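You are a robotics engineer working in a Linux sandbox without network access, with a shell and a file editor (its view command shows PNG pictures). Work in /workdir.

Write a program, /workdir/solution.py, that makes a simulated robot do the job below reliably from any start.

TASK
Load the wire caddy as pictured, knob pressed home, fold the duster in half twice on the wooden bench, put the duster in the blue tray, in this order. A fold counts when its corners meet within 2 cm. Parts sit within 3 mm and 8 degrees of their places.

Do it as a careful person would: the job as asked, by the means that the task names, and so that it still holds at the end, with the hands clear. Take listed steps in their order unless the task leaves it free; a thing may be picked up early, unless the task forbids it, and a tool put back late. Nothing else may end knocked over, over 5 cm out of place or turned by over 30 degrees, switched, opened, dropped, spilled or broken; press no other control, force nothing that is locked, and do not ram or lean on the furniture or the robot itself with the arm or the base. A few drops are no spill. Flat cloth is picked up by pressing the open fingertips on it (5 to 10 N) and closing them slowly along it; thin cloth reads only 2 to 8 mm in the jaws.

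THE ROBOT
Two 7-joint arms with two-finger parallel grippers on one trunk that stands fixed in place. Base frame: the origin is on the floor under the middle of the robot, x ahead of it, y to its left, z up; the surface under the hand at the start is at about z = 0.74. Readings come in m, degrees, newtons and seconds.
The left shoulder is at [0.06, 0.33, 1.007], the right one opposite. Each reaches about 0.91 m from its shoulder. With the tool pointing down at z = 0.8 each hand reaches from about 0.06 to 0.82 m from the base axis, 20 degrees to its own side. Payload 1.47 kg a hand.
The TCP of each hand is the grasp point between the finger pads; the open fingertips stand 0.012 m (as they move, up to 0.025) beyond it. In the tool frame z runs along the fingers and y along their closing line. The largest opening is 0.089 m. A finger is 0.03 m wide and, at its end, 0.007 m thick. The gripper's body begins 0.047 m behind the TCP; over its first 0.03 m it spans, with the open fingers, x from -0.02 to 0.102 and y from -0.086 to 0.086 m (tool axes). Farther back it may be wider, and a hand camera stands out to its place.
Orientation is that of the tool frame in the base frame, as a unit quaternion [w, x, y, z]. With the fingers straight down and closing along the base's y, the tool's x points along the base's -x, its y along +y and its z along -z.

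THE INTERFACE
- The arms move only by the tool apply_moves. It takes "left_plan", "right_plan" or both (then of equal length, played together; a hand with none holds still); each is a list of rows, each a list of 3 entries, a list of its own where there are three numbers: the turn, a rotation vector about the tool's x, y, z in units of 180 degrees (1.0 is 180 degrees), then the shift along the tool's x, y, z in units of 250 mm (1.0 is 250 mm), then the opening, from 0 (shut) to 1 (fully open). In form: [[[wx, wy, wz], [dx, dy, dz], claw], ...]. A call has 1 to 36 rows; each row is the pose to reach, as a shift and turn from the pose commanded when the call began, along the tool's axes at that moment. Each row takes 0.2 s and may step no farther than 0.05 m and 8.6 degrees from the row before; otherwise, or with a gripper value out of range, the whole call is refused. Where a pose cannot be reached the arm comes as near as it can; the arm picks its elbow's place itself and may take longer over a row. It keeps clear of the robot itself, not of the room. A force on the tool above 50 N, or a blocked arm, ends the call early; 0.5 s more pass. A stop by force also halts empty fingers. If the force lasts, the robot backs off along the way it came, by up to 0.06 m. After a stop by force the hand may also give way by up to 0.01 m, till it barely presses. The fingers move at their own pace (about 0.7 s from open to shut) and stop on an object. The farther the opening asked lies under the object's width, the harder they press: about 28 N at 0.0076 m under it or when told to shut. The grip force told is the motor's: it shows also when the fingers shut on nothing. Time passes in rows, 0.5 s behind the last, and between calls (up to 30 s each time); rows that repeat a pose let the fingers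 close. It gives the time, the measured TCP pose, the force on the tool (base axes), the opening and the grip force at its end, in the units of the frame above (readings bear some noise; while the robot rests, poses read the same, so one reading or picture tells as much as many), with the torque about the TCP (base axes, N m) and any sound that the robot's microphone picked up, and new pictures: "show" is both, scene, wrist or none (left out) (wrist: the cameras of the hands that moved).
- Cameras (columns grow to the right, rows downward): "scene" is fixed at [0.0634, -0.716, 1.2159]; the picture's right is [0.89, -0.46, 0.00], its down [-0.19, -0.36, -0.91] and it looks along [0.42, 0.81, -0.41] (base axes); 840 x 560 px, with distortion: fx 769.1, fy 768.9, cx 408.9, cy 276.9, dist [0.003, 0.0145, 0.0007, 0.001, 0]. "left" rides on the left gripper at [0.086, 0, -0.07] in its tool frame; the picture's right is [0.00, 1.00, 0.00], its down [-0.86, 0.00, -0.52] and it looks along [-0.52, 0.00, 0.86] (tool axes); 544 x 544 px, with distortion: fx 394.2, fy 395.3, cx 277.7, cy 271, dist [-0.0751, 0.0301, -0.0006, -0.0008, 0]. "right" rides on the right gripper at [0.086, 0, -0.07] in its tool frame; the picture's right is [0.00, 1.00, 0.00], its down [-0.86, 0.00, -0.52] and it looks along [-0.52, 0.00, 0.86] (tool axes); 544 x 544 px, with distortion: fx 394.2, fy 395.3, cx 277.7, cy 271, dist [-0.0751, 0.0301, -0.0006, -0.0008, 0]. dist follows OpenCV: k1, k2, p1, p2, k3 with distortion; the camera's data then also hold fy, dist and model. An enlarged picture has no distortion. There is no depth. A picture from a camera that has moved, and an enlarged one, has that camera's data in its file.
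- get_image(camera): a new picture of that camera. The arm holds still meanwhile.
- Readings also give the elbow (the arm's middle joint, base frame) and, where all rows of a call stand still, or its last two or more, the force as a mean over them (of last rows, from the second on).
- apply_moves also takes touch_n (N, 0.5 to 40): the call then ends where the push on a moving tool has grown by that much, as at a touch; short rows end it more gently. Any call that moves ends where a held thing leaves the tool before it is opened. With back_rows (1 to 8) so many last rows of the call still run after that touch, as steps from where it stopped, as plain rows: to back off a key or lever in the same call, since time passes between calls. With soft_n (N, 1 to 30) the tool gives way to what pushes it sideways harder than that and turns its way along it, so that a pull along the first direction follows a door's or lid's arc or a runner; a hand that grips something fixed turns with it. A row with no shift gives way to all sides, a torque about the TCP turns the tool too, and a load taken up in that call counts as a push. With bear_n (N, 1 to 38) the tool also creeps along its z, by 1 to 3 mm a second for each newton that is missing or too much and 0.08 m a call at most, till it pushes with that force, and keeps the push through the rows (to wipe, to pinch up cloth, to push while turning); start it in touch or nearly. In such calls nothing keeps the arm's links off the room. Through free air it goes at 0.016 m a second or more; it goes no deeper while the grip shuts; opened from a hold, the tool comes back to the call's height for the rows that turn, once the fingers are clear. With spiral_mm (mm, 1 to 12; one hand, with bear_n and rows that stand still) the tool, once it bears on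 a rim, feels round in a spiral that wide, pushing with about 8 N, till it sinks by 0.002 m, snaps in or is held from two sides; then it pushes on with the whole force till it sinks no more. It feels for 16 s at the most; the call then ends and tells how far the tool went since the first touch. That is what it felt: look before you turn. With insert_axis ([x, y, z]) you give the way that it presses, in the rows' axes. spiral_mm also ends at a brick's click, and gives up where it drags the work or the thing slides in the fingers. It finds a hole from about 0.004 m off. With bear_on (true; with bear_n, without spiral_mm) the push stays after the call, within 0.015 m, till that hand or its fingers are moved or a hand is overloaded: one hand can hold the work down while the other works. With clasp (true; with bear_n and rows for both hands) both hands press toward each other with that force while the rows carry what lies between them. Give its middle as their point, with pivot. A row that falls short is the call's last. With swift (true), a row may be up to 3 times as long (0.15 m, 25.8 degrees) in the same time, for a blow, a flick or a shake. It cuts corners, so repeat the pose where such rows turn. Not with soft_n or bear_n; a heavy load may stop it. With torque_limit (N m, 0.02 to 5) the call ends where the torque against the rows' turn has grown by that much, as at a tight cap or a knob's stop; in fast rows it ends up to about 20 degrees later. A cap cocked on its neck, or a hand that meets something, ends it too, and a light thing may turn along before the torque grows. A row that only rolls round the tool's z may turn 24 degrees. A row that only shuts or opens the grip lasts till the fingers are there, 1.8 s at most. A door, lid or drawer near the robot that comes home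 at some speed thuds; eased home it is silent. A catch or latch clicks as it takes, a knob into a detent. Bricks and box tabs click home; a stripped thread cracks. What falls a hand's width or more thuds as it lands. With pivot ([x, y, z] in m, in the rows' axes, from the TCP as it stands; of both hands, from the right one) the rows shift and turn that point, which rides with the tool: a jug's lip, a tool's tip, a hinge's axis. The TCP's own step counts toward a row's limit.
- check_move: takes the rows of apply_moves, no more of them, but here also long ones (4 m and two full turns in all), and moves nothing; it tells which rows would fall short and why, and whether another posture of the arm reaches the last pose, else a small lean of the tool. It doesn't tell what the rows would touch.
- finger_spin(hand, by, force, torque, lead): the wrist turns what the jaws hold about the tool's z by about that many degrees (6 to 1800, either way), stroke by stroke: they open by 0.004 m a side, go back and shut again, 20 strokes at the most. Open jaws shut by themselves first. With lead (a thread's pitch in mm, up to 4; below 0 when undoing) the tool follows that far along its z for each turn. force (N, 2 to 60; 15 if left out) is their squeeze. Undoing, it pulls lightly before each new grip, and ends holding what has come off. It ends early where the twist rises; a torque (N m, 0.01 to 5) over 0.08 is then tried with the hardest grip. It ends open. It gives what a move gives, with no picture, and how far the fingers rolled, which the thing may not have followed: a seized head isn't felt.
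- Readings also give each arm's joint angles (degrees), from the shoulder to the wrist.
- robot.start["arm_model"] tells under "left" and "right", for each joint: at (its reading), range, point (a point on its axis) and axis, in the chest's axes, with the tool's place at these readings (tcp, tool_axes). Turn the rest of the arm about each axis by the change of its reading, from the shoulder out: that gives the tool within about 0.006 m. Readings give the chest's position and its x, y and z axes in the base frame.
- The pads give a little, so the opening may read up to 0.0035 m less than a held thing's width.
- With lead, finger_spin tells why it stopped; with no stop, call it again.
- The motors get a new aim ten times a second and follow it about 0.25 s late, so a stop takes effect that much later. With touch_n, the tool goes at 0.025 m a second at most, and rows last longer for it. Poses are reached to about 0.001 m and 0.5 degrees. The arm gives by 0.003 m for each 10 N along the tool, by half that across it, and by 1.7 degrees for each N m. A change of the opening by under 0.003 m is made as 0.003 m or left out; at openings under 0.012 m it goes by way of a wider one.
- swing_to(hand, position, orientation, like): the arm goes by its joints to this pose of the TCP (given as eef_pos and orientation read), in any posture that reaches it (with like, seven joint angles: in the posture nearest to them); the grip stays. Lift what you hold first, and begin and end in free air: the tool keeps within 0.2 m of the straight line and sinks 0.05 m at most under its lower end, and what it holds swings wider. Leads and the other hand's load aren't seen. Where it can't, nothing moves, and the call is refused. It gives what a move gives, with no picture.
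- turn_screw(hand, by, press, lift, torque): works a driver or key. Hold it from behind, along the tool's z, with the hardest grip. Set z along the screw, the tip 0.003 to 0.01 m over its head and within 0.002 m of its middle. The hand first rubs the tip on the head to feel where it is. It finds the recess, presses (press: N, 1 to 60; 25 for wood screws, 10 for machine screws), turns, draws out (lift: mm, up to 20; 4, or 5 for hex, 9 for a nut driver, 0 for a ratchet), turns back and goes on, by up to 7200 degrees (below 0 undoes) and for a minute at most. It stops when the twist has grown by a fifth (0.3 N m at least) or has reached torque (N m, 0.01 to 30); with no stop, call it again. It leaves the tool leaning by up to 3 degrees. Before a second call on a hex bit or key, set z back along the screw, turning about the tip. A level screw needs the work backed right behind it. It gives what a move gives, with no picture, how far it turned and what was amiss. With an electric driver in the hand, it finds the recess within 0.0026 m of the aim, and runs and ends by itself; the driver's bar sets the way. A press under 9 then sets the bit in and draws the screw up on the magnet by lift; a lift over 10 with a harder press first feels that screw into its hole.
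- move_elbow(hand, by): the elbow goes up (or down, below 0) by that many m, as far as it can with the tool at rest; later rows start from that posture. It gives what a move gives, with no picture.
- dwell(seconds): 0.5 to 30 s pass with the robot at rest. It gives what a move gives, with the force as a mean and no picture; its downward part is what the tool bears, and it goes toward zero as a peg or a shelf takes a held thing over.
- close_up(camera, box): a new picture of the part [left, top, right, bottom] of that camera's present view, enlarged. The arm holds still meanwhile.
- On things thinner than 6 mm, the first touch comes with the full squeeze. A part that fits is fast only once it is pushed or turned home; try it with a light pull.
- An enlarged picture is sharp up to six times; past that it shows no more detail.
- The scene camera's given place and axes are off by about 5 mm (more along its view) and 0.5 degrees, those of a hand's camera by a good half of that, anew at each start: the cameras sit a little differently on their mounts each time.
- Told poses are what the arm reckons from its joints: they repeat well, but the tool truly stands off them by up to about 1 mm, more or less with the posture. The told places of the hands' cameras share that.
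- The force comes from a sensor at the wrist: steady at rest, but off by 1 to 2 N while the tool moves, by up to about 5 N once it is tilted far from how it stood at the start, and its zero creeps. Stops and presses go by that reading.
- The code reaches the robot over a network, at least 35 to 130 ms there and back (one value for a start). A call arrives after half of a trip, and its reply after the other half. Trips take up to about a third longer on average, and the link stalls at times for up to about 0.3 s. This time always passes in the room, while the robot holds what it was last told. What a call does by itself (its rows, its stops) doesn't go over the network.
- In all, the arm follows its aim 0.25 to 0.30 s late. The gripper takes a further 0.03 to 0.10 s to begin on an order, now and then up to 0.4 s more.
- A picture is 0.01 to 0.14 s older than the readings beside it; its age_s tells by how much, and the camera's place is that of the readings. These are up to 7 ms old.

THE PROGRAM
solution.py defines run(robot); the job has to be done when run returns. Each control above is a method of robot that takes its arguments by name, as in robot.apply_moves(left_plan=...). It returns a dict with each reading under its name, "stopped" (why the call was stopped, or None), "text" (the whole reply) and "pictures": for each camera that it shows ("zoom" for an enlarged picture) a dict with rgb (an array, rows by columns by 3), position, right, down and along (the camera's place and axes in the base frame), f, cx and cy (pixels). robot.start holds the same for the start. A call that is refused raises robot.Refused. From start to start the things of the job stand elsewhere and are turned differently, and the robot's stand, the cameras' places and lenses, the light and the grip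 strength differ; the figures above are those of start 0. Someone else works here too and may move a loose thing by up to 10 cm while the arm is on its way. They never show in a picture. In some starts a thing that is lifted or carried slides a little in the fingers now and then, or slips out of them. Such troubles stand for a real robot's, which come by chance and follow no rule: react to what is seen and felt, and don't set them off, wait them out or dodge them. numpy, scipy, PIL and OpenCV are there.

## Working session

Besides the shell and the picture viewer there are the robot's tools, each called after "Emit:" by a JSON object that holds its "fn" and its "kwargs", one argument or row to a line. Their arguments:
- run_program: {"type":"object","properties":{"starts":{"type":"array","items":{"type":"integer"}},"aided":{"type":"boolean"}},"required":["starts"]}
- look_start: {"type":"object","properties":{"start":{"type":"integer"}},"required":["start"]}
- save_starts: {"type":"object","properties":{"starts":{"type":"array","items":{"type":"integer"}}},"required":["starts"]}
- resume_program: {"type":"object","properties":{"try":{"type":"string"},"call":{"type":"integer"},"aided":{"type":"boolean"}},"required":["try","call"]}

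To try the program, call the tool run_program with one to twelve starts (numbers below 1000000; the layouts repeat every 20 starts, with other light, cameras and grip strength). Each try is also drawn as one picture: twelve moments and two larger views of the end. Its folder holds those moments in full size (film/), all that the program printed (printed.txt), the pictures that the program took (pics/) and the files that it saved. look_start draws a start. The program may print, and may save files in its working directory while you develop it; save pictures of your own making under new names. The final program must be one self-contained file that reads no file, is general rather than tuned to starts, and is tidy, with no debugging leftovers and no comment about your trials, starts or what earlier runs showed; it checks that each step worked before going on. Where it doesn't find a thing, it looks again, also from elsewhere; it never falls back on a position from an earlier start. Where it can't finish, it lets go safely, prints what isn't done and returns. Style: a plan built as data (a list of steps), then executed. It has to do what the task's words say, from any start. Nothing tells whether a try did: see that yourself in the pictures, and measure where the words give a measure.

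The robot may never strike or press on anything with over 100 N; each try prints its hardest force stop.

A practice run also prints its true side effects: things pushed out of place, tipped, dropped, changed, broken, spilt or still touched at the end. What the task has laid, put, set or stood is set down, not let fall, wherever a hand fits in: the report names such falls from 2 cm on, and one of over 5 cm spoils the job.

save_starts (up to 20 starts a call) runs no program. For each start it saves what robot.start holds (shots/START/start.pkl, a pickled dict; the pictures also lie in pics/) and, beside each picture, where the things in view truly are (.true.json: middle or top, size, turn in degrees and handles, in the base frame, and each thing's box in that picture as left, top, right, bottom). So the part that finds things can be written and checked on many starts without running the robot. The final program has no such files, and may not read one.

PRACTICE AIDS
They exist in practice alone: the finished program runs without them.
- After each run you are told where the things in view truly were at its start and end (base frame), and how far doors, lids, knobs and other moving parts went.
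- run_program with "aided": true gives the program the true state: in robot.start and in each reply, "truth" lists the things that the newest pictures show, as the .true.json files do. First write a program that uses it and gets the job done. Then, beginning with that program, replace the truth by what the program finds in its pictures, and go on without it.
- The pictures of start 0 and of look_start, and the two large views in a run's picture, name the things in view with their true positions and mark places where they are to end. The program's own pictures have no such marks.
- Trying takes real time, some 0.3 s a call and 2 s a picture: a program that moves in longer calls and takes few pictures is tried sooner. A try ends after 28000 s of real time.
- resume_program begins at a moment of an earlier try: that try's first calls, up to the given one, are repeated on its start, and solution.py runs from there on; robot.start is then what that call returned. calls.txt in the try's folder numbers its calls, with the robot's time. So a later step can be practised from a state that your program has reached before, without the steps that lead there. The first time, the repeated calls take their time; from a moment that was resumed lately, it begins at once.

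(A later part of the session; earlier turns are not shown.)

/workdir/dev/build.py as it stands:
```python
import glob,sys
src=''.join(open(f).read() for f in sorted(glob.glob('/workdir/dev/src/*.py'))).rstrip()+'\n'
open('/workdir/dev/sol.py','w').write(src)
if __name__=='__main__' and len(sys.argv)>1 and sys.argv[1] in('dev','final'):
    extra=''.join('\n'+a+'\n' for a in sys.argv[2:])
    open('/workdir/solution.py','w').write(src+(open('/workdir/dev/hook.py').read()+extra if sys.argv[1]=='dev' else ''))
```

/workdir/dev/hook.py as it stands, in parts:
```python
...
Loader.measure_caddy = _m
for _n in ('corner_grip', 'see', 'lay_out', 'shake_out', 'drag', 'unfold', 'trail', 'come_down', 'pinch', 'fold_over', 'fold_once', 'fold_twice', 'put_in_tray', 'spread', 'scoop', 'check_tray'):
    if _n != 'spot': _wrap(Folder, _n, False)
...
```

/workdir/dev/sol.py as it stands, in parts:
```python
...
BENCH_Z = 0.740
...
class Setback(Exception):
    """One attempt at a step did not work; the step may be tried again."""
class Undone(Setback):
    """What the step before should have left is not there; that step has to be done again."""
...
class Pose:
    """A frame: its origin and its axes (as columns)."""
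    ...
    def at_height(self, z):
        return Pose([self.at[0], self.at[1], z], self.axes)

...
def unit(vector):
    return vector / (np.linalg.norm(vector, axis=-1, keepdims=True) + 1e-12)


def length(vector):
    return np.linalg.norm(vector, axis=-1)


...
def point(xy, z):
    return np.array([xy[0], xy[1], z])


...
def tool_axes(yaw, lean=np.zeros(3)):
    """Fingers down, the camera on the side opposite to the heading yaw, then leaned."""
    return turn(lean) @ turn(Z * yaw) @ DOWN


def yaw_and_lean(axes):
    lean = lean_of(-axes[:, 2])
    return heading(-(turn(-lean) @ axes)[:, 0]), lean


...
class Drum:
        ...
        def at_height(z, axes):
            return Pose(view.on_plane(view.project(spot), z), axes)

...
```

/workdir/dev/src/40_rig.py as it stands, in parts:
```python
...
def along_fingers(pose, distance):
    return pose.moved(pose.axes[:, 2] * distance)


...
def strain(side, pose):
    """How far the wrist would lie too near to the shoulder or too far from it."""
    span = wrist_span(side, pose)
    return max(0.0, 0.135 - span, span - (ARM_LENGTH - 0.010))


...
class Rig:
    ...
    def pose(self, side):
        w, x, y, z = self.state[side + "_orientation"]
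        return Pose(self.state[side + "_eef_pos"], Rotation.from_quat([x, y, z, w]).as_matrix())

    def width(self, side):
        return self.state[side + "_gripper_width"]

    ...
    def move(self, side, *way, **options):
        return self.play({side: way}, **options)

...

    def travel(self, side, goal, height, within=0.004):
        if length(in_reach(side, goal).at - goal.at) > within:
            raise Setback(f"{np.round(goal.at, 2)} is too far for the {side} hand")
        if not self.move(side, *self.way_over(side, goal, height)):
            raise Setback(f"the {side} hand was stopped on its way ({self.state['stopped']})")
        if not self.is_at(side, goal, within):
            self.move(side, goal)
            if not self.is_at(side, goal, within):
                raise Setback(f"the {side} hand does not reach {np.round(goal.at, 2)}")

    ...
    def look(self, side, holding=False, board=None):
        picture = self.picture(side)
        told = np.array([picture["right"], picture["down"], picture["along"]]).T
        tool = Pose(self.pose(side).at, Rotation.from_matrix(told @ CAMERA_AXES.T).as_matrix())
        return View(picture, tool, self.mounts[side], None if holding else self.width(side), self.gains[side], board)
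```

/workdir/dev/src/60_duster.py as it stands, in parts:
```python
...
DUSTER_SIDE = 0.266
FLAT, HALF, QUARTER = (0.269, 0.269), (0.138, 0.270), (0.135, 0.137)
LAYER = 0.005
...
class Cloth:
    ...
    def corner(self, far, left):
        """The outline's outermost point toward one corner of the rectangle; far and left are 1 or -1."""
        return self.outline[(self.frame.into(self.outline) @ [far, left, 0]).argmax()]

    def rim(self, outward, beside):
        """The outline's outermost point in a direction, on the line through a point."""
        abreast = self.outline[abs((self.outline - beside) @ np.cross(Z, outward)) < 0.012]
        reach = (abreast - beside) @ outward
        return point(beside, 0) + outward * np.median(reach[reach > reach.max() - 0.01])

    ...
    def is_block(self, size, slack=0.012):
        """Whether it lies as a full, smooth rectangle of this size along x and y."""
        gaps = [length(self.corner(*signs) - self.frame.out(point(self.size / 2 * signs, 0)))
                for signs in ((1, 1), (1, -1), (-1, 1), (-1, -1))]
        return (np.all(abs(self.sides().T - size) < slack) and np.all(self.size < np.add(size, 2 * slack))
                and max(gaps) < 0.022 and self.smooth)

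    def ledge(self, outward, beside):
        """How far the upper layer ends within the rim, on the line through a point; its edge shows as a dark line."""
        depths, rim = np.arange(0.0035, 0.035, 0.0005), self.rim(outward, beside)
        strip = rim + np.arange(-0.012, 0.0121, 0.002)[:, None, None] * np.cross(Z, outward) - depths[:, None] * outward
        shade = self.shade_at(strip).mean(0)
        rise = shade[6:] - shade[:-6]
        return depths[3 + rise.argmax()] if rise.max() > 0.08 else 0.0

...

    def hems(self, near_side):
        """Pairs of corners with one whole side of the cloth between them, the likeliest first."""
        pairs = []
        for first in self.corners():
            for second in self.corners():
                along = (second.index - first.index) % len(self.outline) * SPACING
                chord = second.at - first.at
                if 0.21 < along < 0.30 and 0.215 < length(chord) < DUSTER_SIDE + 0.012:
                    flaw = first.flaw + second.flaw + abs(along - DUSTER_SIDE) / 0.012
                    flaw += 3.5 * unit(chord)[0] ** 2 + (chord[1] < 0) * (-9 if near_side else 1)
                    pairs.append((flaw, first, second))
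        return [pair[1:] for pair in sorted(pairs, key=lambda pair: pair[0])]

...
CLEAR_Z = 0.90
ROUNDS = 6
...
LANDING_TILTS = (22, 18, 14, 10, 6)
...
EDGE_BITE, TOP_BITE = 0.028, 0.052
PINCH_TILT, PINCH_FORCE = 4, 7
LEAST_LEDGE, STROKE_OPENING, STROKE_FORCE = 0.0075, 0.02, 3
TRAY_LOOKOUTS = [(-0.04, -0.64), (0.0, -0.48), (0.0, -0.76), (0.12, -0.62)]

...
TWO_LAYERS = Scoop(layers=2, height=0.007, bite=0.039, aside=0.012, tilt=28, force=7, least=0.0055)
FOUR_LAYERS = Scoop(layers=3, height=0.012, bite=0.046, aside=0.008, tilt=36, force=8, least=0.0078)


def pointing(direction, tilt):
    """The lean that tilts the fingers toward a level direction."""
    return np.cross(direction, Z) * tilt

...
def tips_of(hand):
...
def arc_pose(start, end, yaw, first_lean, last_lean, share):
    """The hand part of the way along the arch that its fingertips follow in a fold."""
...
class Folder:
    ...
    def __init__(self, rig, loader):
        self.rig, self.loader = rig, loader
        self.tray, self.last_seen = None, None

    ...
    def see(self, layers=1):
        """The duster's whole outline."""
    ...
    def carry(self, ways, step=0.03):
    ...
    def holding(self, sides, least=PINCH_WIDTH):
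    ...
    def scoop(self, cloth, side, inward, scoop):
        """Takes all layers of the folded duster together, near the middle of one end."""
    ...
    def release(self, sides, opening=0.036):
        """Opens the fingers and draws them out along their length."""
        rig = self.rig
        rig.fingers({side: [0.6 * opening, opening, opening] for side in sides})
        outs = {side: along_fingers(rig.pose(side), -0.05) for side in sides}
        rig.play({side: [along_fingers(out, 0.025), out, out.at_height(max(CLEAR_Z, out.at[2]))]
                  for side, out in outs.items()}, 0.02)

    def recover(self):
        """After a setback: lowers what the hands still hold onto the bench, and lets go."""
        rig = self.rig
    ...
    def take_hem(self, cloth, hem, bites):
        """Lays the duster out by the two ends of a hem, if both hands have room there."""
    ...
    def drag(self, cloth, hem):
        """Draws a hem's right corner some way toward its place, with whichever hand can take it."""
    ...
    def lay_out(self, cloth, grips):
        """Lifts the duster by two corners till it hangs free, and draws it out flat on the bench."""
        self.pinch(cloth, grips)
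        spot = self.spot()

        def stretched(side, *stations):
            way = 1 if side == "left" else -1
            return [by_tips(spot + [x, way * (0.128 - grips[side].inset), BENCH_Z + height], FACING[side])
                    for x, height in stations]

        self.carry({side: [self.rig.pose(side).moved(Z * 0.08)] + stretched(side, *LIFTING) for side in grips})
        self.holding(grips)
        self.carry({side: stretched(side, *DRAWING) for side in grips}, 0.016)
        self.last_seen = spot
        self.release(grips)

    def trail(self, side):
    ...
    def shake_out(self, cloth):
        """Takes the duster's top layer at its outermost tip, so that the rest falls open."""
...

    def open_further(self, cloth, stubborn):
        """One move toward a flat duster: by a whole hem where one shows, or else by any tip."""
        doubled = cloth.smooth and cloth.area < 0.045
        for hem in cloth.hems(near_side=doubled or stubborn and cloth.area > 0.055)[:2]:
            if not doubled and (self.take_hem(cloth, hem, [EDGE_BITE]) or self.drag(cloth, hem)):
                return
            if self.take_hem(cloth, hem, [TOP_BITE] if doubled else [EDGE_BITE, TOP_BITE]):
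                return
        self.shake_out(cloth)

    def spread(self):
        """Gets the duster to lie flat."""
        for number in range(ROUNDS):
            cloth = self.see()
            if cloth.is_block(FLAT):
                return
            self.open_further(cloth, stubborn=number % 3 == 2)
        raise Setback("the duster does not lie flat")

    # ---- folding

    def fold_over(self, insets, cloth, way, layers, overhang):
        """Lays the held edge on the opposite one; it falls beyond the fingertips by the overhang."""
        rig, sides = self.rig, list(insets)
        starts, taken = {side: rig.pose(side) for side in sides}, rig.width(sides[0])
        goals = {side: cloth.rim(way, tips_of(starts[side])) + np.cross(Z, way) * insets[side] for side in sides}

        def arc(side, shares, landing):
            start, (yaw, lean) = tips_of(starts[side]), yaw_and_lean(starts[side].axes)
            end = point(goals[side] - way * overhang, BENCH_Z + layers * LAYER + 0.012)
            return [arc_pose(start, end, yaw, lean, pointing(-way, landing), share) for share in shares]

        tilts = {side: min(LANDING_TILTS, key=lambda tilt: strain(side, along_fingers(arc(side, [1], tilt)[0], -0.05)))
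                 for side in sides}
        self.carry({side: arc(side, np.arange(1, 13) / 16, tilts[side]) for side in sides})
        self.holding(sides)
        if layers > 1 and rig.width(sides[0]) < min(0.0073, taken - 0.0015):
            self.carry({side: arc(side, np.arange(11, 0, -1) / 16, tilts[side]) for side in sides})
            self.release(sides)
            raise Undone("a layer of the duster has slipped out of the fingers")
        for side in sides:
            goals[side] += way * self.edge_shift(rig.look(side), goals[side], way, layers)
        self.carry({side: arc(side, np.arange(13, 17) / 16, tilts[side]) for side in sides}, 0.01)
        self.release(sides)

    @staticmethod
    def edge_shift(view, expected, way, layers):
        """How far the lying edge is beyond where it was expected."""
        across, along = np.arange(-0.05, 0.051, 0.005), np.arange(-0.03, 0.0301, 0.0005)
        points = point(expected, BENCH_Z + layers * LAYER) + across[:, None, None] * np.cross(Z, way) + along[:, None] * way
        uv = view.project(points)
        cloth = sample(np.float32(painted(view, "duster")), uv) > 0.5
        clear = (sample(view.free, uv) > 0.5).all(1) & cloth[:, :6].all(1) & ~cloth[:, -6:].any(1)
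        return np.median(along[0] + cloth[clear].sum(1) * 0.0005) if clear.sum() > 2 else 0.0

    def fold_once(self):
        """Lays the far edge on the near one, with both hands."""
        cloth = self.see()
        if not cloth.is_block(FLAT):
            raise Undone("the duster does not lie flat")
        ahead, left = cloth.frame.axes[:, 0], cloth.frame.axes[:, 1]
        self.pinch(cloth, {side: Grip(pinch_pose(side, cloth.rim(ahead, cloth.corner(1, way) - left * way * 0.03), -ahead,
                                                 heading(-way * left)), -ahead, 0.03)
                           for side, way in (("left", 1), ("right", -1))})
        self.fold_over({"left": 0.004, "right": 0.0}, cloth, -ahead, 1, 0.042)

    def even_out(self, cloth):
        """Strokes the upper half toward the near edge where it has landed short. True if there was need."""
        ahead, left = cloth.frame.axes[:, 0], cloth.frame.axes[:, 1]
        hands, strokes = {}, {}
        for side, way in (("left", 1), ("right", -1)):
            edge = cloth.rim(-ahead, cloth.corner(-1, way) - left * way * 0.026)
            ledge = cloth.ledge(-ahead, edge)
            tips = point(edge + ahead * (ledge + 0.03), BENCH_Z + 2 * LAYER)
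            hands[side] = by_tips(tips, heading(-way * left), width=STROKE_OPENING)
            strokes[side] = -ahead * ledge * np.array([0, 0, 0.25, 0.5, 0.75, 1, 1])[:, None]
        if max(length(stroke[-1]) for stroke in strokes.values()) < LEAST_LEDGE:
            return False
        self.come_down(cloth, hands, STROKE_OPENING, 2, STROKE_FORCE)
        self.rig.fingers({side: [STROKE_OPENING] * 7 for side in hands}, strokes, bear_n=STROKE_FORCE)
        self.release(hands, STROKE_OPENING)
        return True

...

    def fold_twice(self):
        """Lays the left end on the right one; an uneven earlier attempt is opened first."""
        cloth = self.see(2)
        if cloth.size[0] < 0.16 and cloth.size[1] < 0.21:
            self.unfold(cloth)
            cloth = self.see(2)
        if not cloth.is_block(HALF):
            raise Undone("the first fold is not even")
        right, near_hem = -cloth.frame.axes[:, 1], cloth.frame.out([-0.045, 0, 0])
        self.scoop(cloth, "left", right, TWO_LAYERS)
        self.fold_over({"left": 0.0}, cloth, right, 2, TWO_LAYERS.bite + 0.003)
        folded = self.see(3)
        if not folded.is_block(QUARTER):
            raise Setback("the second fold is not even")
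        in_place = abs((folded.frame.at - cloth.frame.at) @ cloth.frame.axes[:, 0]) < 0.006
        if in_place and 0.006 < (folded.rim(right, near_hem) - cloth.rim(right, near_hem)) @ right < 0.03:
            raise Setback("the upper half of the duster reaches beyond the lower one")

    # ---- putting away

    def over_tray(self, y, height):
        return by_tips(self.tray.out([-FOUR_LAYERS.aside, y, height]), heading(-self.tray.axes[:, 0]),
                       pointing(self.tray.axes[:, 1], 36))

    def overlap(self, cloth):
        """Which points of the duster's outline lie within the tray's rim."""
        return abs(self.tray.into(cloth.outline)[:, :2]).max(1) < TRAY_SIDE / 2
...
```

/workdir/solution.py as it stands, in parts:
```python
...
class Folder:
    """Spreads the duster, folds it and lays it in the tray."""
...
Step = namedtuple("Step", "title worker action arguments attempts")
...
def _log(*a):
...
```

View /workdir/tmp/a.png

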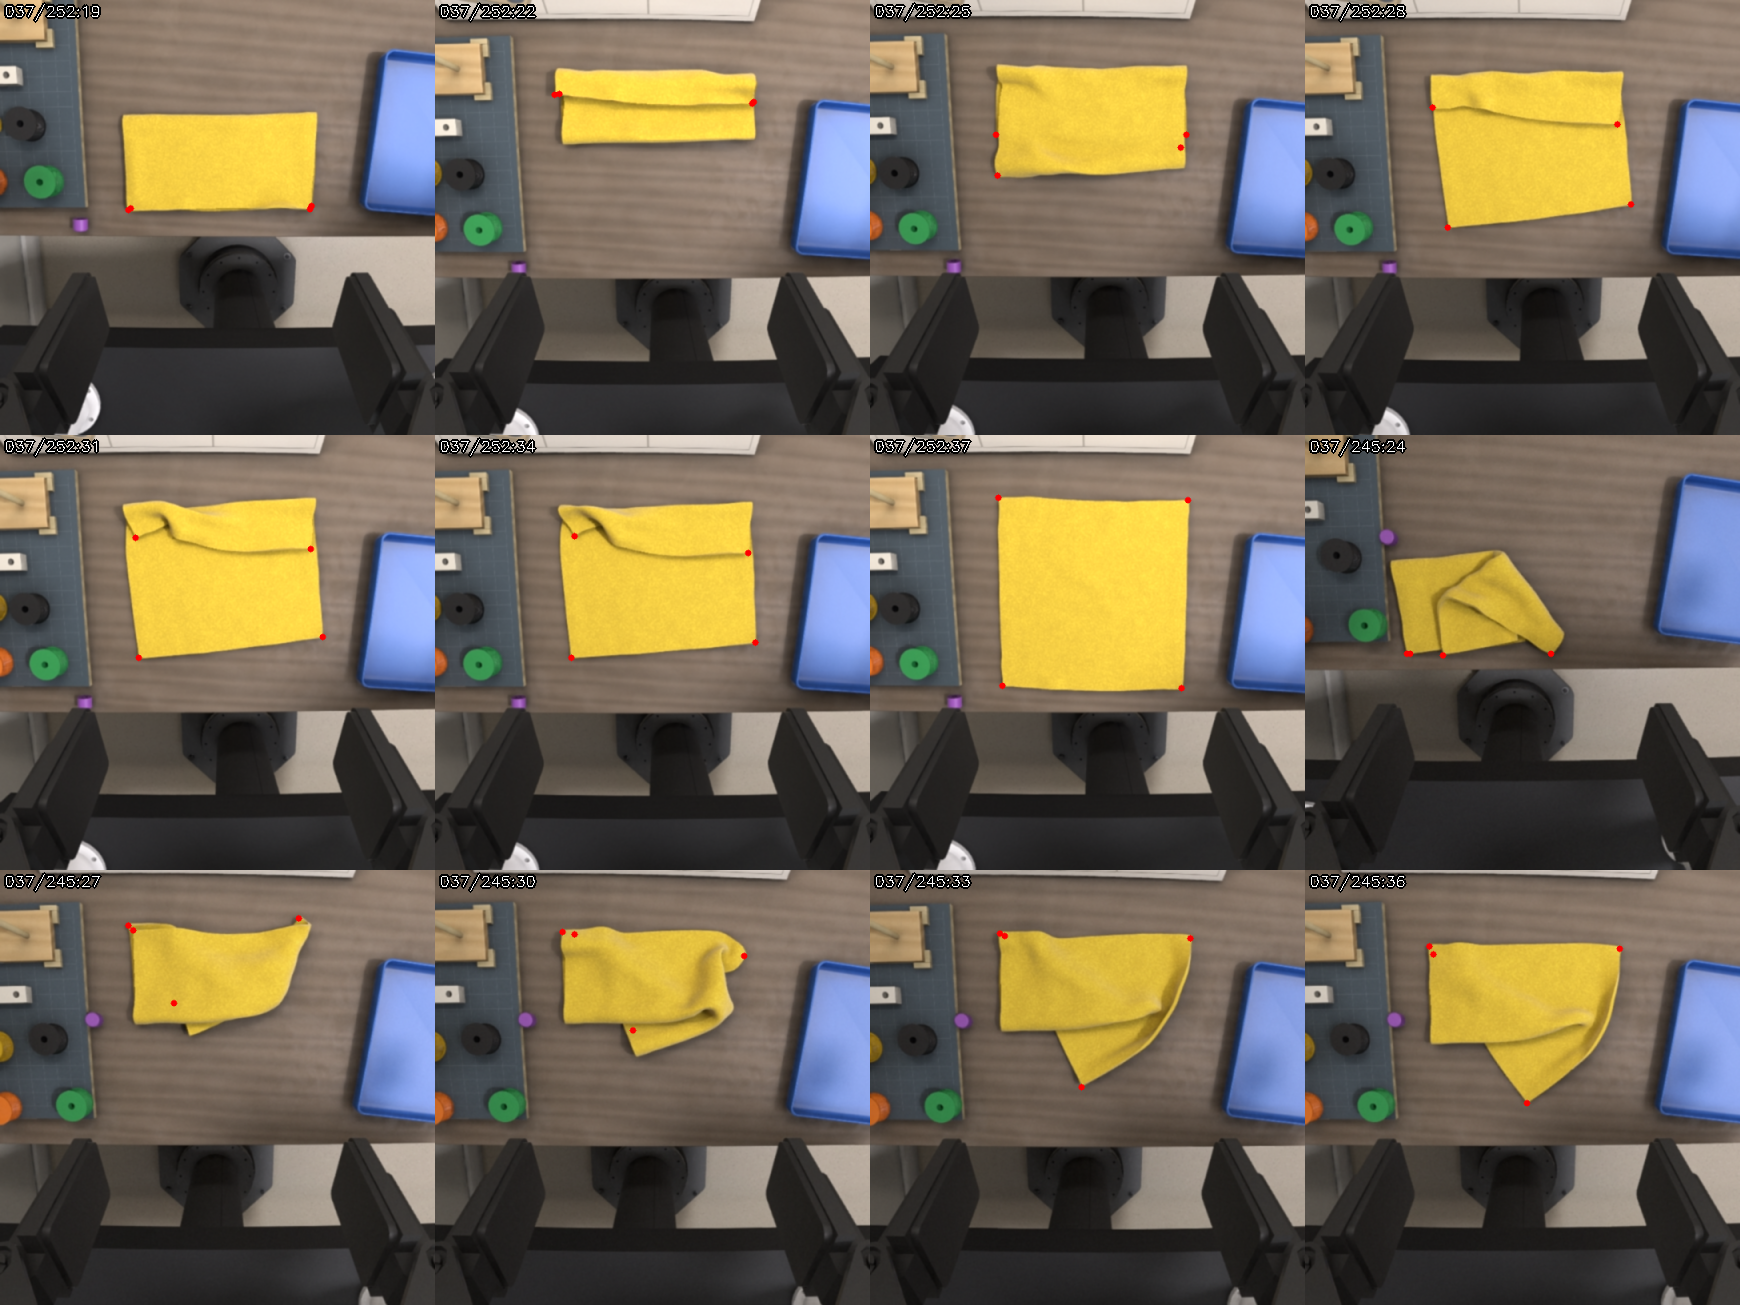

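```bash
cd /workdir/dev; python3 - <<'E'
p='src/60_duster.py'; s=open(p).read()
a=s.index('    def even_out('); b=s.index('    # ---- putting away')
s=s[:a]+'''    def fold_twice(self):
        """Lays the left end on the right one."""
        cloth = self.see(2)
        ahead, left = cloth.frame.axes[:, 0], cloth.frame.axes[:, 1]
        if not cloth.is_block(HALF) or max(cloth.ledge(-ahead, cloth.corner(-1, way) - left * way * 0.026)
                                           for way in (1, -1)) > 0.0125:
            raise Undone("the first fold is not even")
        self.scoop(cloth, "left", -left, TWO_LAYERS)
        self.fold_over(cloth, -left, SECOND_FOLD)
        folded, near_hem = self.see(3), cloth.frame.at - ahead * 0.045
        if not folded.is_block(QUARTER):
            raise Undone("the second fold is not even")
        in_place = abs((folded.frame.at - cloth.frame.at) @ ahead) < 0.006
        if in_place and 0.006 < (cloth.rim(-left, near_hem) - folded.rim(-left, near_hem)) @ left < 0.03:
            raise Undone("the upper half of the duster reaches beyond the lower one")

'''+s[b:]
s=s.replace("LEAST_LEDGE, STROKE_OPENING, STROKE_FORCE = 0.0075, 0.02, 3\n","")
a=s.index('    def fold_over('); b=s.index('    @staticmethod\n    def edge_shift')
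s=s[:a]+'''    def fold_over(self, cloth, way, fold):
        """Lays the held edge on the opposite one, draws the slack out of the upper half, and lets go."""
        rig, sides = self.rig, list(fold.insets)
        starts, taken = {side: rig.pose(side) for side in sides}, rig.width(sides[0])
        goals = {side: cloth.rim(way, tips_of(starts[side])) + np.cross(Z, way) * fold.insets[side] for side in sides}

        def arc(side, sixteenths, landing, drawn=0.0):
            start, (yaw, lean) = tips_of(starts[side]), yaw_and_lean(starts[side].axes)
            end = point(goals[side] - way * (fold.overhang - drawn), BENCH_Z + fold.layers * LAYER + 0.012)
            return [arc_pose(start, end, yaw, lean, pointing(-way, landing - 220 * drawn), k / 16) for k in sixteenths]

        tilts = {side: min(LANDING_TILTS, key=lambda tilt: strain(side, along_fingers(arc(side, [16], tilt)[0], -0.05)))
                 for side in sides}
        self.carry({side: arc(side, range(1, 13), tilts[side]) for side in sides})
        self.holding(sides)
        if fold.layers > 1 and rig.width(sides[0]) < min(0.0073, taken - 0.0015):
            self.carry({side: arc(side, range(11, 0, -1), tilts[side]) for side in sides})
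            self.release(sides)
            raise Undone("a layer of the duster has slipped out of the fingers")
        for side in sides:
            goals[side] += way * self.edge_shift(rig.look(side), goals[side], way, fold.layers)
        self.carry({side: arc(side, range(13, 17), tilts[side]) + arc(side, [16], tilts[side], fold.slack)
                    for side in sides}, 0.01)
        self.release(sides)

'''+s[b:]
s=s.replace('''self.fold_over({"left": 0.004, "right": 0.0}, cloth, -ahead, 1, 0.042)''','''self.fold_over(cloth, -ahead, FIRST_FOLD)''')
s=s.replace('''tilt=36, force=8, least=0.0078)
''','''tilt=36, force=8, least=0.0078)
Fold = namedtuple("Fold", "layers insets overhang slack")
FIRST_FOLD = Fold(layers=1, insets={"left": 0.004, "right": 0.0}, overhang=0.042, slack=0.014)
SECOND_FOLD = Fold(layers=2, insets={"left": 0.0}, overhang=0.042, slack=0.0)
''')
a=s.index('    def open_further('); b=s.index('    # ---- folding\n')
s=s[:a]+'''    def open_further(self, cloth, stubborn):
        """One move toward a flat duster: by a whole hem where one shows, or else by any tip."""
        doubled = cloth.smooth and cloth.area < 0.045
        for hem in cloth.hems(near_only=doubled or stubborn)[:2]:
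            if not doubled and (self.take_hem(cloth, hem, [EDGE_BITE]) or self.drag(cloth, hem)):
                return
            if self.take_hem(cloth, hem, [TOP_BITE] if doubled else [EDGE_BITE, TOP_BITE]):
                return
        self.shake_out(cloth)

    def spread(self):
        """Gets the duster to lie flat; where laying it out has gained nothing, it is taken by its other side."""
        for _ in range(ROUNDS):
            cloth = self.see()
            if cloth.is_block(FLAT):
                return
            stubborn, self.laid_out = abs(cloth.area - self.laid_out) < 0.004, 0.0
            self.open_further(cloth, stubborn)
        raise Setback("the duster does not lie flat")

'''+s[b:]
s=s.replace('''        self.last_seen = spot
        self.release(grips)
''','''        self.last_seen, self.laid_out = spot, cloth.area
        self.release(grips)
''')
s=s.replace("self.tray, self.last_seen = None, None","self.tray, self.last_seen, self.laid_out = None, None, 0.0")
s=s.replace('''    def hems(self, near_side):''','''    def hems(self, near_only):''')
s=s.replace('''                if 0.21 < along < 0.30 and 0.215 < length(chord) < DUSTER_SIDE + 0.012:
                    flaw = first.flaw + second.flaw + abs(along - DUSTER_SIDE) / 0.012
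                    flaw += 3.5 * unit(chord)[0] ** 2 + (chord[1] < 0) * (-9 if near_side else 1)
                    pairs.append((flaw, first, second))''','''                near = chord[1] < 0
                if 0.21 < along < 0.30 and 0.215 < length(chord) < DUSTER_SIDE + 0.012 and (near or not near_only):
                    flaw = first.flaw + second.flaw + abs(along - DUSTER_SIDE) / 0.012 + 3.5 * unit(chord)[0] ** 2 + near
                    pairs.append((flaw, first, second))''')
s=s.replace('''                  for side, out in outs.items()}, 0.02)
''','''                  for side, out in outs.items()}, 0.02)
        for side in sides:
            rig.rise(side, CLEAR_Z)
''')
open(p,'w').write(s)
p='src/40_rig.py'; s=open(p).read()
s=s.replace('''    def travel(self''','''    def rise(self, side, height):
        """Lifts a hand that is still low; where its arm would meet the trunk, it goes upright and outward first."""
        for _ in range(2):
            here = self.pose(side)
            if here.at[2] < height - 0.02:
                self.move(side, here.at_height(height))
            here = self.pose(side)
            if here.at[2] < height - 0.02:
                self.move(side, Pose(here.at + [0.02, 0, 0.04], tool_axes(yaw_and_lean(here.axes)[0])))

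    def travel(self''')
open(p,'w').write(s)
E
sed -i "s/'drag', 'unfold', /'drag', /" hook.py; cat src/50_caddy.py
```

```text
# ---------------------------------------------------------------- loading the caddy

LOADER = "left"
TRAVEL_Z = 0.890
FINGER_ROOM = 0.014
HOVER = 0.055
PRESS_HOME = 34
STEEPEST = 65
ASKEW = 13
BENCH_LOOKOUTS = [(0.51, 0.37), (0.55, 0.15), (0.50, 0.58), (0.62, 0.37)]


def hand_boxes(width):
    """The fingers, the gripper's body and the wrist behind it, as boxes in the tool frame."""
    span = 0.042 + width / 2
    return finger_boxes(width) + [((-0.02, -span, -0.077), (0.102, span, -0.047)),
                                  ((-0.05, -0.075, -0.25), (0.115, 0.075, -0.077))]


class Loader:
    """Puts the parts on the caddy with one hand."""

    def __init__(self, rig):
        self.rig, self.jig = rig, None
        self.places, self.sightings = {}, {name: [] for name in PARTS}
        self.loaded = set()
        self.cloth = np.zeros((0, 3))

    # ---- looking

    def look(self):
        return self.rig.look(LOADER, board=self.jig and self.jig.board)

    def look_from_above(self, xy, distance=0.42, yaw=-90):
        self.rig.opening[LOADER] = FULL_WIDTH
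        self.rig.move(LOADER, *self.rig.way_over(LOADER, camera_over(point(xy, BOARD_Z), distance, yaw, 8), TRAVEL_Z))
        return self.look()

    def find_jig(self):
        for xy in BENCH_LOOKOUTS:
            view = self.look_from_above(xy, 0.48)
            caddy = find_caddy(view, xy)
            if caddy is not None:
                self.jig = Jig(caddy)
                self.survey(self.look_from_above(self.jig.board.at - X * 0.02))
                self.measure_caddy()
                return
        raise Setback("the caddy is not in sight")

    def post_axes(self):
        """The hand's axes at the posts: it closes across the caddy, its camera toward +y."""
        angle = heading(self.jig.caddy.axes[:, 0])
        return tool_axes(-90 + wrap(2 * (angle + 90)) / 2)

    def measure_caddy(self):
        """Fits the caddy from close by, in the posture in which the hand will load it."""
        self.rig.travel(LOADER, Pose(self.jig.on_post(0, POST_TOPS[0] + 0.035), self.post_axes()), TRAVEL_Z)
        view = self.rig.look(LOADER)
        seed = slide_onto_edges(view, caddy_shape, self.jig.caddy, 0.006)[1]
        caddy = fit_shape([view], caddy_shape, seed, [0.004, 0.004, 0.0015], LEVEL + [1.5])
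        if rate(view, caddy_shape, caddy) < 0.4:
            raise Setback("the caddy is not where it was seen")
        self.jig = Jig(caddy)

    def note(self, name, view, middle, half):
        """Looks for the part round a point, and notes its pose if the view shows it."""
        pose = PARTS[name].find(view, middle, half, self.jig, self.sightings[name][-2:])
        if pose is not None:
            self.places[name] = pose
            self.sightings[name].append((view, pose))
        return pose

    def survey(self, view):
        """Notes where the view shows the loose parts and the duster."""
        for name in PARTS:
            if name not in self.loaded:
                self.note(name, view, self.jig.board.at, 0.36)
        plan = Map(view, self.jig.board.at, 0.36, BENCH_Z + 0.012, 0.004)
        self.cloth = plan.points[cv2.morphologyEx(np.uint8(plan.of(painted(view, "duster")) > 0.5),
                                                  cv2.MORPH_OPEN, plan.disc(0.004)) > 0]
        for name, pose in self.places.items():
            self.cloth = self.cloth[length(self.cloth - pose.at) > 0.036 * (name == "yellow reel")]

    def locate(self, name):
        """Where the part is, looking over the board and round it if that is not known."""
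        for offset, yaw in (((-0.02, 0), -90), ((-0.02, -0.17), -90), ((-0.02, 0.17), -90), ((0.08, 0), -180)):
            if name in self.places:
                break
            self.survey(self.look_from_above(self.jig.board.at[:2] + offset, yaw=yaw))
        if name not in self.places:
            raise Setback(f"the {name} is not in sight")
        return self.places[name]

    # ---- choosing grips

    def fixtures(self, but=None):
        """Points on the rigid things that stand up from the bench, and on the space of the leaflet behind them."""
        back = self.jig.caddy.at[0] + 0.06
        leaflet = [[back + 0.36 * z, self.jig.caddy.at[1] - y, BENCH_Z + z]
                   for y in np.arange(0, 0.5, 0.02) for z in np.arange(0, 0.27, 0.02)]
        parts = [pose.out(PARTS[name].cloud) for name, pose in self.places.items() if name != but]
        return np.concatenate([self.jig.posts, self.jig.edge, leaflet] + parts)

    def obstacles(self, but):
        return np.concatenate([self.fixtures(but), self.cloth])

    def clearance(self, hand, width, obstacles):
        """The least room round the hand, or how far it would go into something."""
        boxes = hand_boxes(width)
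        near = hand.into(obstacles[length(obstacles - hand.at) < 0.26])
        room = min(box_distance(near, low, high).min(initial=1) for low, high in boxes)
        tip, gap = tip_reach(width - FINGER_ROOM), width / 2
        low_points = [[x, s * y, tip] for x in (-FINGER_HALF, 0, FINGER_HALF) for s in (1, -1)
                      for y in (gap - FINGER_ROOM / 2, gap + 0.009)]
        low_points = hand.out(np.concatenate([low_points] + [box_corners(*box) for box in boxes[4:]]))
        above = (low_points[:, 2] - self.jig.floor(low_points, 0.0015)).min()
        return room if above > 0.001 else min(room, above - 0.002)

    def grips(self, name, pose):
        """Hand poses that could take the part, each with a cost."""
        part = PARTS[name]
        reach = tip_reach(part.width)
        if pose.tilt > 50:
            yaw = heading(-pose.axes[:, 2]) if pose.tilt < 150 else -90
            ends = (yaw,) if name == "knob" else (yaw, yaw + 180)
            below = part.radius if pose.tilt < 150 else part.height / 2
            for axes in (turn(Z * end) @ turn(Y * -dip) @ DOWN for end in ends for dip in (15, 0)):
                for depth in (0.55 * below, 0.3 * below):
                    for offset in (0.004, 0, 0.008, -0.004, -0.008):
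                        yield (Pose(pose.at + axes @ [offset, 0, depth - reach], axes),
                               0.3 * abs(offset - 0.004) - 0.6 * depth - 0.004 * abs(axes[2, 0]))
            return
        lean = lean_of(pose.axes[:, 2]) * (pose.tilt > 5)
        yaws = heading(pose.axes[:, 0]) + np.array([0, 180]) if name == "top bar" else range(-90, -450, -15)
        stances = [(tool_axes(yaw, lean), 0) for yaw in yaws]
        if pose.tilt > 12:
            stances += [(tool_axes(heading(lean) + way + skew), 0.004 + 0.001 * (way < 0))
                        for way in (90, -90) for skew in (0, 8, -8)]
        for axes, cost in stances:
            for lift in (0.0035, 0.006, 0.009):
                for offset in (0, 0.0035, -0.0035, 0.007, -0.007):
                    hand = Pose(pose.at + axes @ [offset, 0, part.height / 2 - lift - reach], axes)
                    yield hand, cost + 0.4 * abs(offset) + 0.6 * lift + abs(wrist_yaw(LOADER, hand) + 90) * 1e-5

    def best_grip(self, name, pose):
        obstacles, width = self.obstacles(name), PARTS[name].width + FINGER_ROOM
        grips = [(hand, cost + 0.05 * (not wrist_free(LOADER, hand))
                  + max(strain(LOADER, hand), strain(LOADER, along_fingers(hand, -HOVER))))
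                 for hand, cost in self.grips(name, pose)]
        best, best_merit = None, -np.inf
        for hand, cost in sorted(grips, key=lambda grip: grip[1]):
            if 0.006 - cost > best_merit:
                room = self.clearance(hand, width, obstacles)
                merit = min(room, 0.006) + 3 * min(room, 0) - cost
                if merit > best_merit:
                    best, best_merit = hand, merit
        return best

    # ---- taking and putting down

    def take(self, name):
        """Grips the part and lifts it. Gives its pose in the tool frame."""
        part, rig = PARTS[name], self.rig
        rig.opening[LOADER] = FULL_WIDTH
        grip = self.best_grip(name, self.locate(name))
        for _ in range(4):
            hover = along_fingers(grip, -HOVER)
            close = rig.is_at(LOADER, hover, 0.03)
            rig.travel(LOADER, hover, 0 if close else TRAVEL_Z)
            pose = self.note(name, self.look(), self.places.pop(name).at, 0.13)
            if pose is None:
                raise Setback(f"the {name} is no longer where it was")
            grip = self.best_grip(name, pose)
            if rig.is_at(LOADER, along_fingers(grip, -HOVER), 0.021):
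                break
        rig.opening[LOADER] = part.width + FINGER_ROOM
        rig.move(LOADER, along_fingers(grip, -0.8 * HOVER), along_fingers(grip, -part.height - 0.008), step=0.015)
        rig.move(LOADER, grip, step=0.005, touch_n=5)
        del self.places[name]
        if not rig.is_at(LOADER, grip, 0.005):
            raise Setback(f"the fingers met something beside the {name}")
        rig.fingers({LOADER: [part.width + 0.006, part.width, part.width - 0.006] + [part.width - 0.011] * 2})
        if not self.holds(name):
            raise Setback(f"the fingers did not close on the {name}")
        held, self.sightings[name] = rig.pose(LOADER).inverse() * pose, []
        rig.move(LOADER, rig.pose(LOADER).moved(Z * 0.015), rig.pose(LOADER).at_height(TRAVEL_Z), step=0.02)
        return Pose(held.at * [1, 0, 1], held.axes)

    def holds(self, name):
        return -0.0065 < self.rig.width(LOADER) - PARTS[name].width < 0.0025

    def measure_hold(self, name, held):
        """Where the part now sits between the fingers."""
        part = PARTS[name]
        if not self.holds(name):
            raise Setback(f"the {name} slipped out of the fingers")
        view = self.rig.look(LOADER, holding=True)
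        shifts, seeds = np.arange(-0.012, 0.0121, 0.001), [view.tool * held]
        for roll in part.rolls:
            guesses = [view.tool * Pose(held.at + [x, 0, z], turn(Y * (roll + angle)) @ held.axes)
                       for angle in (0, -7, 7, -15, 15) for x in shifts for z in shifts[::2]]
            seeds += sorted(guesses, key=lambda guess: -rate(view, part.shape, guess))[:4]
        poses = [fit_shape([view], part.shape, seed, [0.003, 0.0006, 0.003], [1.5, 5, 1.5], view.tool.axes,
                           (8, 6, 4, 3, 3)) for seed in seeds]
        best = max(poses, key=lambda pose: rate(view, part.shape, pose))
        if not part.shows(view, best):
            raise Setback(f"the {name} does not show between the fingers")
        return view.tool.inverse() * best

    def hand_for(self, name, held, at, axes):
        """The hand pose, nearest to these axes, that brings the held part upright to a point."""
        axes = turn(-lean_of(axes @ held.axes[:, 2])) @ axes
        if name == "top bar":
            skew = heading(axes @ held.axes[:, 0]) - heading(self.jig.caddy.axes[:, 0])
            axes = turn(Z * -wrap(2 * skew) / 2) @ axes
        return Pose(at - axes @ held.at, axes)

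    def let_go(self, width):
        self.rig.fingers({LOADER: [min(FULL_WIDTH, width + extra) for extra in (-0.002, 0.002, 0.006, FINGER_ROOM)]})
        hand = self.rig.pose(LOADER)
        clear = along_fingers(hand, -0.03)
        self.rig.move(LOADER, clear, clear.at_height(max(TRAVEL_Z, clear.at[2])), step=0.025)

    def set_down(self, name, held):
        """Stands the held part on a free piece of the board, as upright as the hand can."""
        part, rig, obstacles = PARTS[name], self.rig, self.obstacles(name)
        slant = np.degrees(np.arctan2(held.axes[0, 2], -held.axes[2, 2]))
        slant = STEEPEST if abs(slant) > 50 else max(slant, -20)
        choices = []
        for spot in (self.jig.board.out([x, y, 0]) for x in np.arange(-0.09, 0.091, 0.03)
                     for y in np.arange(-0.01, 0.111, 0.03)):
            for yaw in (-90, -270, -135, -225, -180) if abs(slant) > 10 else (-90,):
                axes = turn(Z * yaw) @ turn(Y * slant) @ DOWN
                points = held.out(part.cloud) @ axes.T
                hand = Pose(point(spot - axes @ held.at, BOARD_Z - points[:, 2].min()), axes)
                free = length(obstacles[:, None, :2] - (hand.at + points)[::5, :2]).min()
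                room = self.clearance(hand.moved(Z * 0.006), part.width + FINGER_ROOM, obstacles)
                choices.append((min(free, 0.035) + 3 * min(room, 0.015) - 0.05 * length(spot - self.jig.board.at), hand))
        choices = [hand for _, hand in sorted(choices, key=lambda choice: -choice[0])[:12]]
        hand = next((hand for hand in choices if rig.reaches(LOADER, *rig.way_over(LOADER, hand, TRAVEL_Z))), choices[0])
        rig.move(LOADER, *rig.way_over(LOADER, hand.moved(Z * 0.022), TRAVEL_Z))
        rig.move(LOADER, hand.moved(Z * -0.004), step=0.004, touch_n=3)
        if self.holds(name):
            self.places[name] = Pose(point(rig.pose(LOADER).out(held.at), BOARD_Z + part.height / 2))
        self.let_go(part.width)

    # ---- threading on

    def lower_onto(self, name, held, seat, post_top):
        """Slides the held part down its post. True if it has come to its seat, or for the knob onto the tip."""
        rig, part = self.rig, PARTS[name]
        goal = self.hand_for(name, held, seat, self.post_axes())
        rise = post_top + part.height / 2 - seat[2]
        rig.move(LOADER, goal.moved(Z * (rise + 0.006)), step=0.015)
        rest, rig.sounds = rig.force(LOADER), ""
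        for _ in range(5):
            if not self.holds(name):
                raise Setback(f"the {name} slipped out of the fingers")
            rig.move(LOADER, rig.pose(LOADER).at_height(goal.at[2] - 0.002), step=0.005, touch_n=7)
            *astray, left = rig.pose(LOADER).at - goal.at
            if length(astray) > 0.0055:
                break
            if left < (rise - 0.002 if name == "knob" else 0.004):
                return True
            push = (rig.force(LOADER) - rest) * [1, 1, 0]
            if length(push) > 1.5 and left < rise - 0.001:
                rig.move(LOADER, rig.pose(LOADER).moved(push * 0.00015 + unit(push) * 0.0003))
            else:
                rig.fingers({LOADER: [rig.opening[LOADER]] * 2}, bear_n=9, spiral_mm=4)
        rig.move(LOADER, rig.pose(LOADER).at_height(goal.at[2] + rise + 0.015), step=0.01)
        return False

    def put_on(self, name, held, post, seat):
        """Carries the held part to its post and leaves it there. False if it had to be set down again."""
        part = PARTS[name]
        post_top = self.jig.on_post(post, POST_TOPS[post])[2]
        over = point(seat, self.jig.on_post(0, POST_TOPS[0])[2] + 0.022 + part.height / 2)
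        self.rig.travel(LOADER, self.hand_for(name, held, over, self.post_axes()), TRAVEL_Z)
        for _ in range(3):
            held = self.measure_hold(name, held)
            if held.tilt < 180 - ASKEW:
                break
            if self.lower_onto(name, held, seat, post_top):
                self.let_go(part.width)
                return True
        self.set_down(name, held)
        return False

    def rise_over(self, name, seat):
        """How high over its seat the hand's camera shows the part, which has to be on its post."""
        part = PARTS[name]
        self.rig.opening[LOADER] = FULL_WIDTH
        self.rig.travel(LOADER, Pose(point(seat, TRAVEL_Z), self.post_axes()), TRAVEL_Z)
        view = self.look()
        poses = [fit_shape([view], part.shape, Pose(seat + Z * rise, self.jig.caddy.axes), [0.001, 0.001, 0.002], [2, 2, 1])
                 for rise in (0, 0.003, 0.006, 0.009)]
        best = max(poses, key=lambda pose: rate(view, part.shape, pose))
        if not part.shows(view, best) or length((best.at - seat)[:2]) > 0.0035:
            raise Setback(f"the {name} is not on its post")
        self.places[name] = best
        return best.at[2] - seat[2]

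    def load(self, name, post, height):
        """Puts the part on a post, its underside at a height over the caddy's deck."""
        seat = self.jig.on_post(post, CADDY_DECK + height + PARTS[name].height / 2)
        for _ in range(4):
            held = self.take(name)
            if held.tilt < 180 - ASKEW:
                self.set_down(name, held)
            elif self.put_on(name, held, post, seat):
                break
        if self.rise_over(name, seat) > (0.012 if name == "knob" else 0.0045):
            raise Setback(f"the {name} has not gone down to its seat")
        self.loaded.add(name)

    def press_knob(self):
        """Presses the knob down onto the bar with the shut fingers, till it is heard to snap or seen to be home."""
        rig = self.rig
        seat = self.jig.on_post(0, CADDY_DECK + 2 * REEL_HEIGHT + Bar.height + KNOB_HEIGHT / 2)
        home = Pose(seat + Z * (KNOB_HEIGHT / 2 + tip_reach(0)), self.post_axes())
        rig.opening[LOADER] = 0
        rig.travel(LOADER, home.moved(Z * 0.02), TRAVEL_Z + 0.01)
        for depth in (0.016, 0.020):
            rig.move(LOADER, home.moved(Z * -depth), step=0.003, touch_n=PRESS_HOME)
            rig.move(LOADER, home.moved(Z * (0.02 + depth)), step=0.02)
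            snapped = "snap" in rig.sounds or "click" in rig.sounds
            if snapped:
                break
        if self.rise_over("knob", seat) > (0.005 if snapped else 0.002):
            raise Setback("the knob is not home")

    def recover(self):
        """After a setback: puts down what the hand still holds and lifts the hand clear."""
        rig = self.rig
        if rig.width(LOADER) > rig.opening[LOADER] + 0.004:
            rig.move(LOADER, *rig.way_over(LOADER, Pose(point(self.jig.board.at, 0.83), self.post_axes()), TRAVEL_Z))
            rig.move(LOADER, rig.pose(LOADER).at_height(BOARD_Z + 0.024), step=0.005, touch_n=3)
        self.let_go(rig.width(LOADER))
```

```bash
cd /workdir/dev; cat > x_r2.py <<'E'
_T={'n':0}
def vary(self):
    x=self.loader.jig.board.at[0]; _T['k']='none' if x<0.46 else 'over' if x<0.51 else 'shake'; _log('VARIANT',_T['k'])
def mess(self):
    if _T['k']=='shake' and not _T['n']:
        _T['n']=1; self.shake_out(self.see())
Folder.vary=vary; Folder.mess=mess
_fo=Folder.fold_over
def fo(self,cloth,way,fold):
    if fold.layers==2 and not _T['n'] and _T['k']=='over':
        _T['n']=1; fold=fold._replace(overhang=fold.overhang-0.018)
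    return _fo(self,cloth,way,fold)
Folder.fold_over=fo
PLAN=PLAN[:1]+[Step('vary','folder','vary',(),1),PLAN[10]._replace(title='spread first'),Step('mess','folder','mess',(),2)]+PLAN[10:]
E
python3 build.py dev "$(cat x_r2.py)"; python3 -c "import ast;ast.parse(open('/workdir/solution.py').read())"
```

```text
(no output)
```

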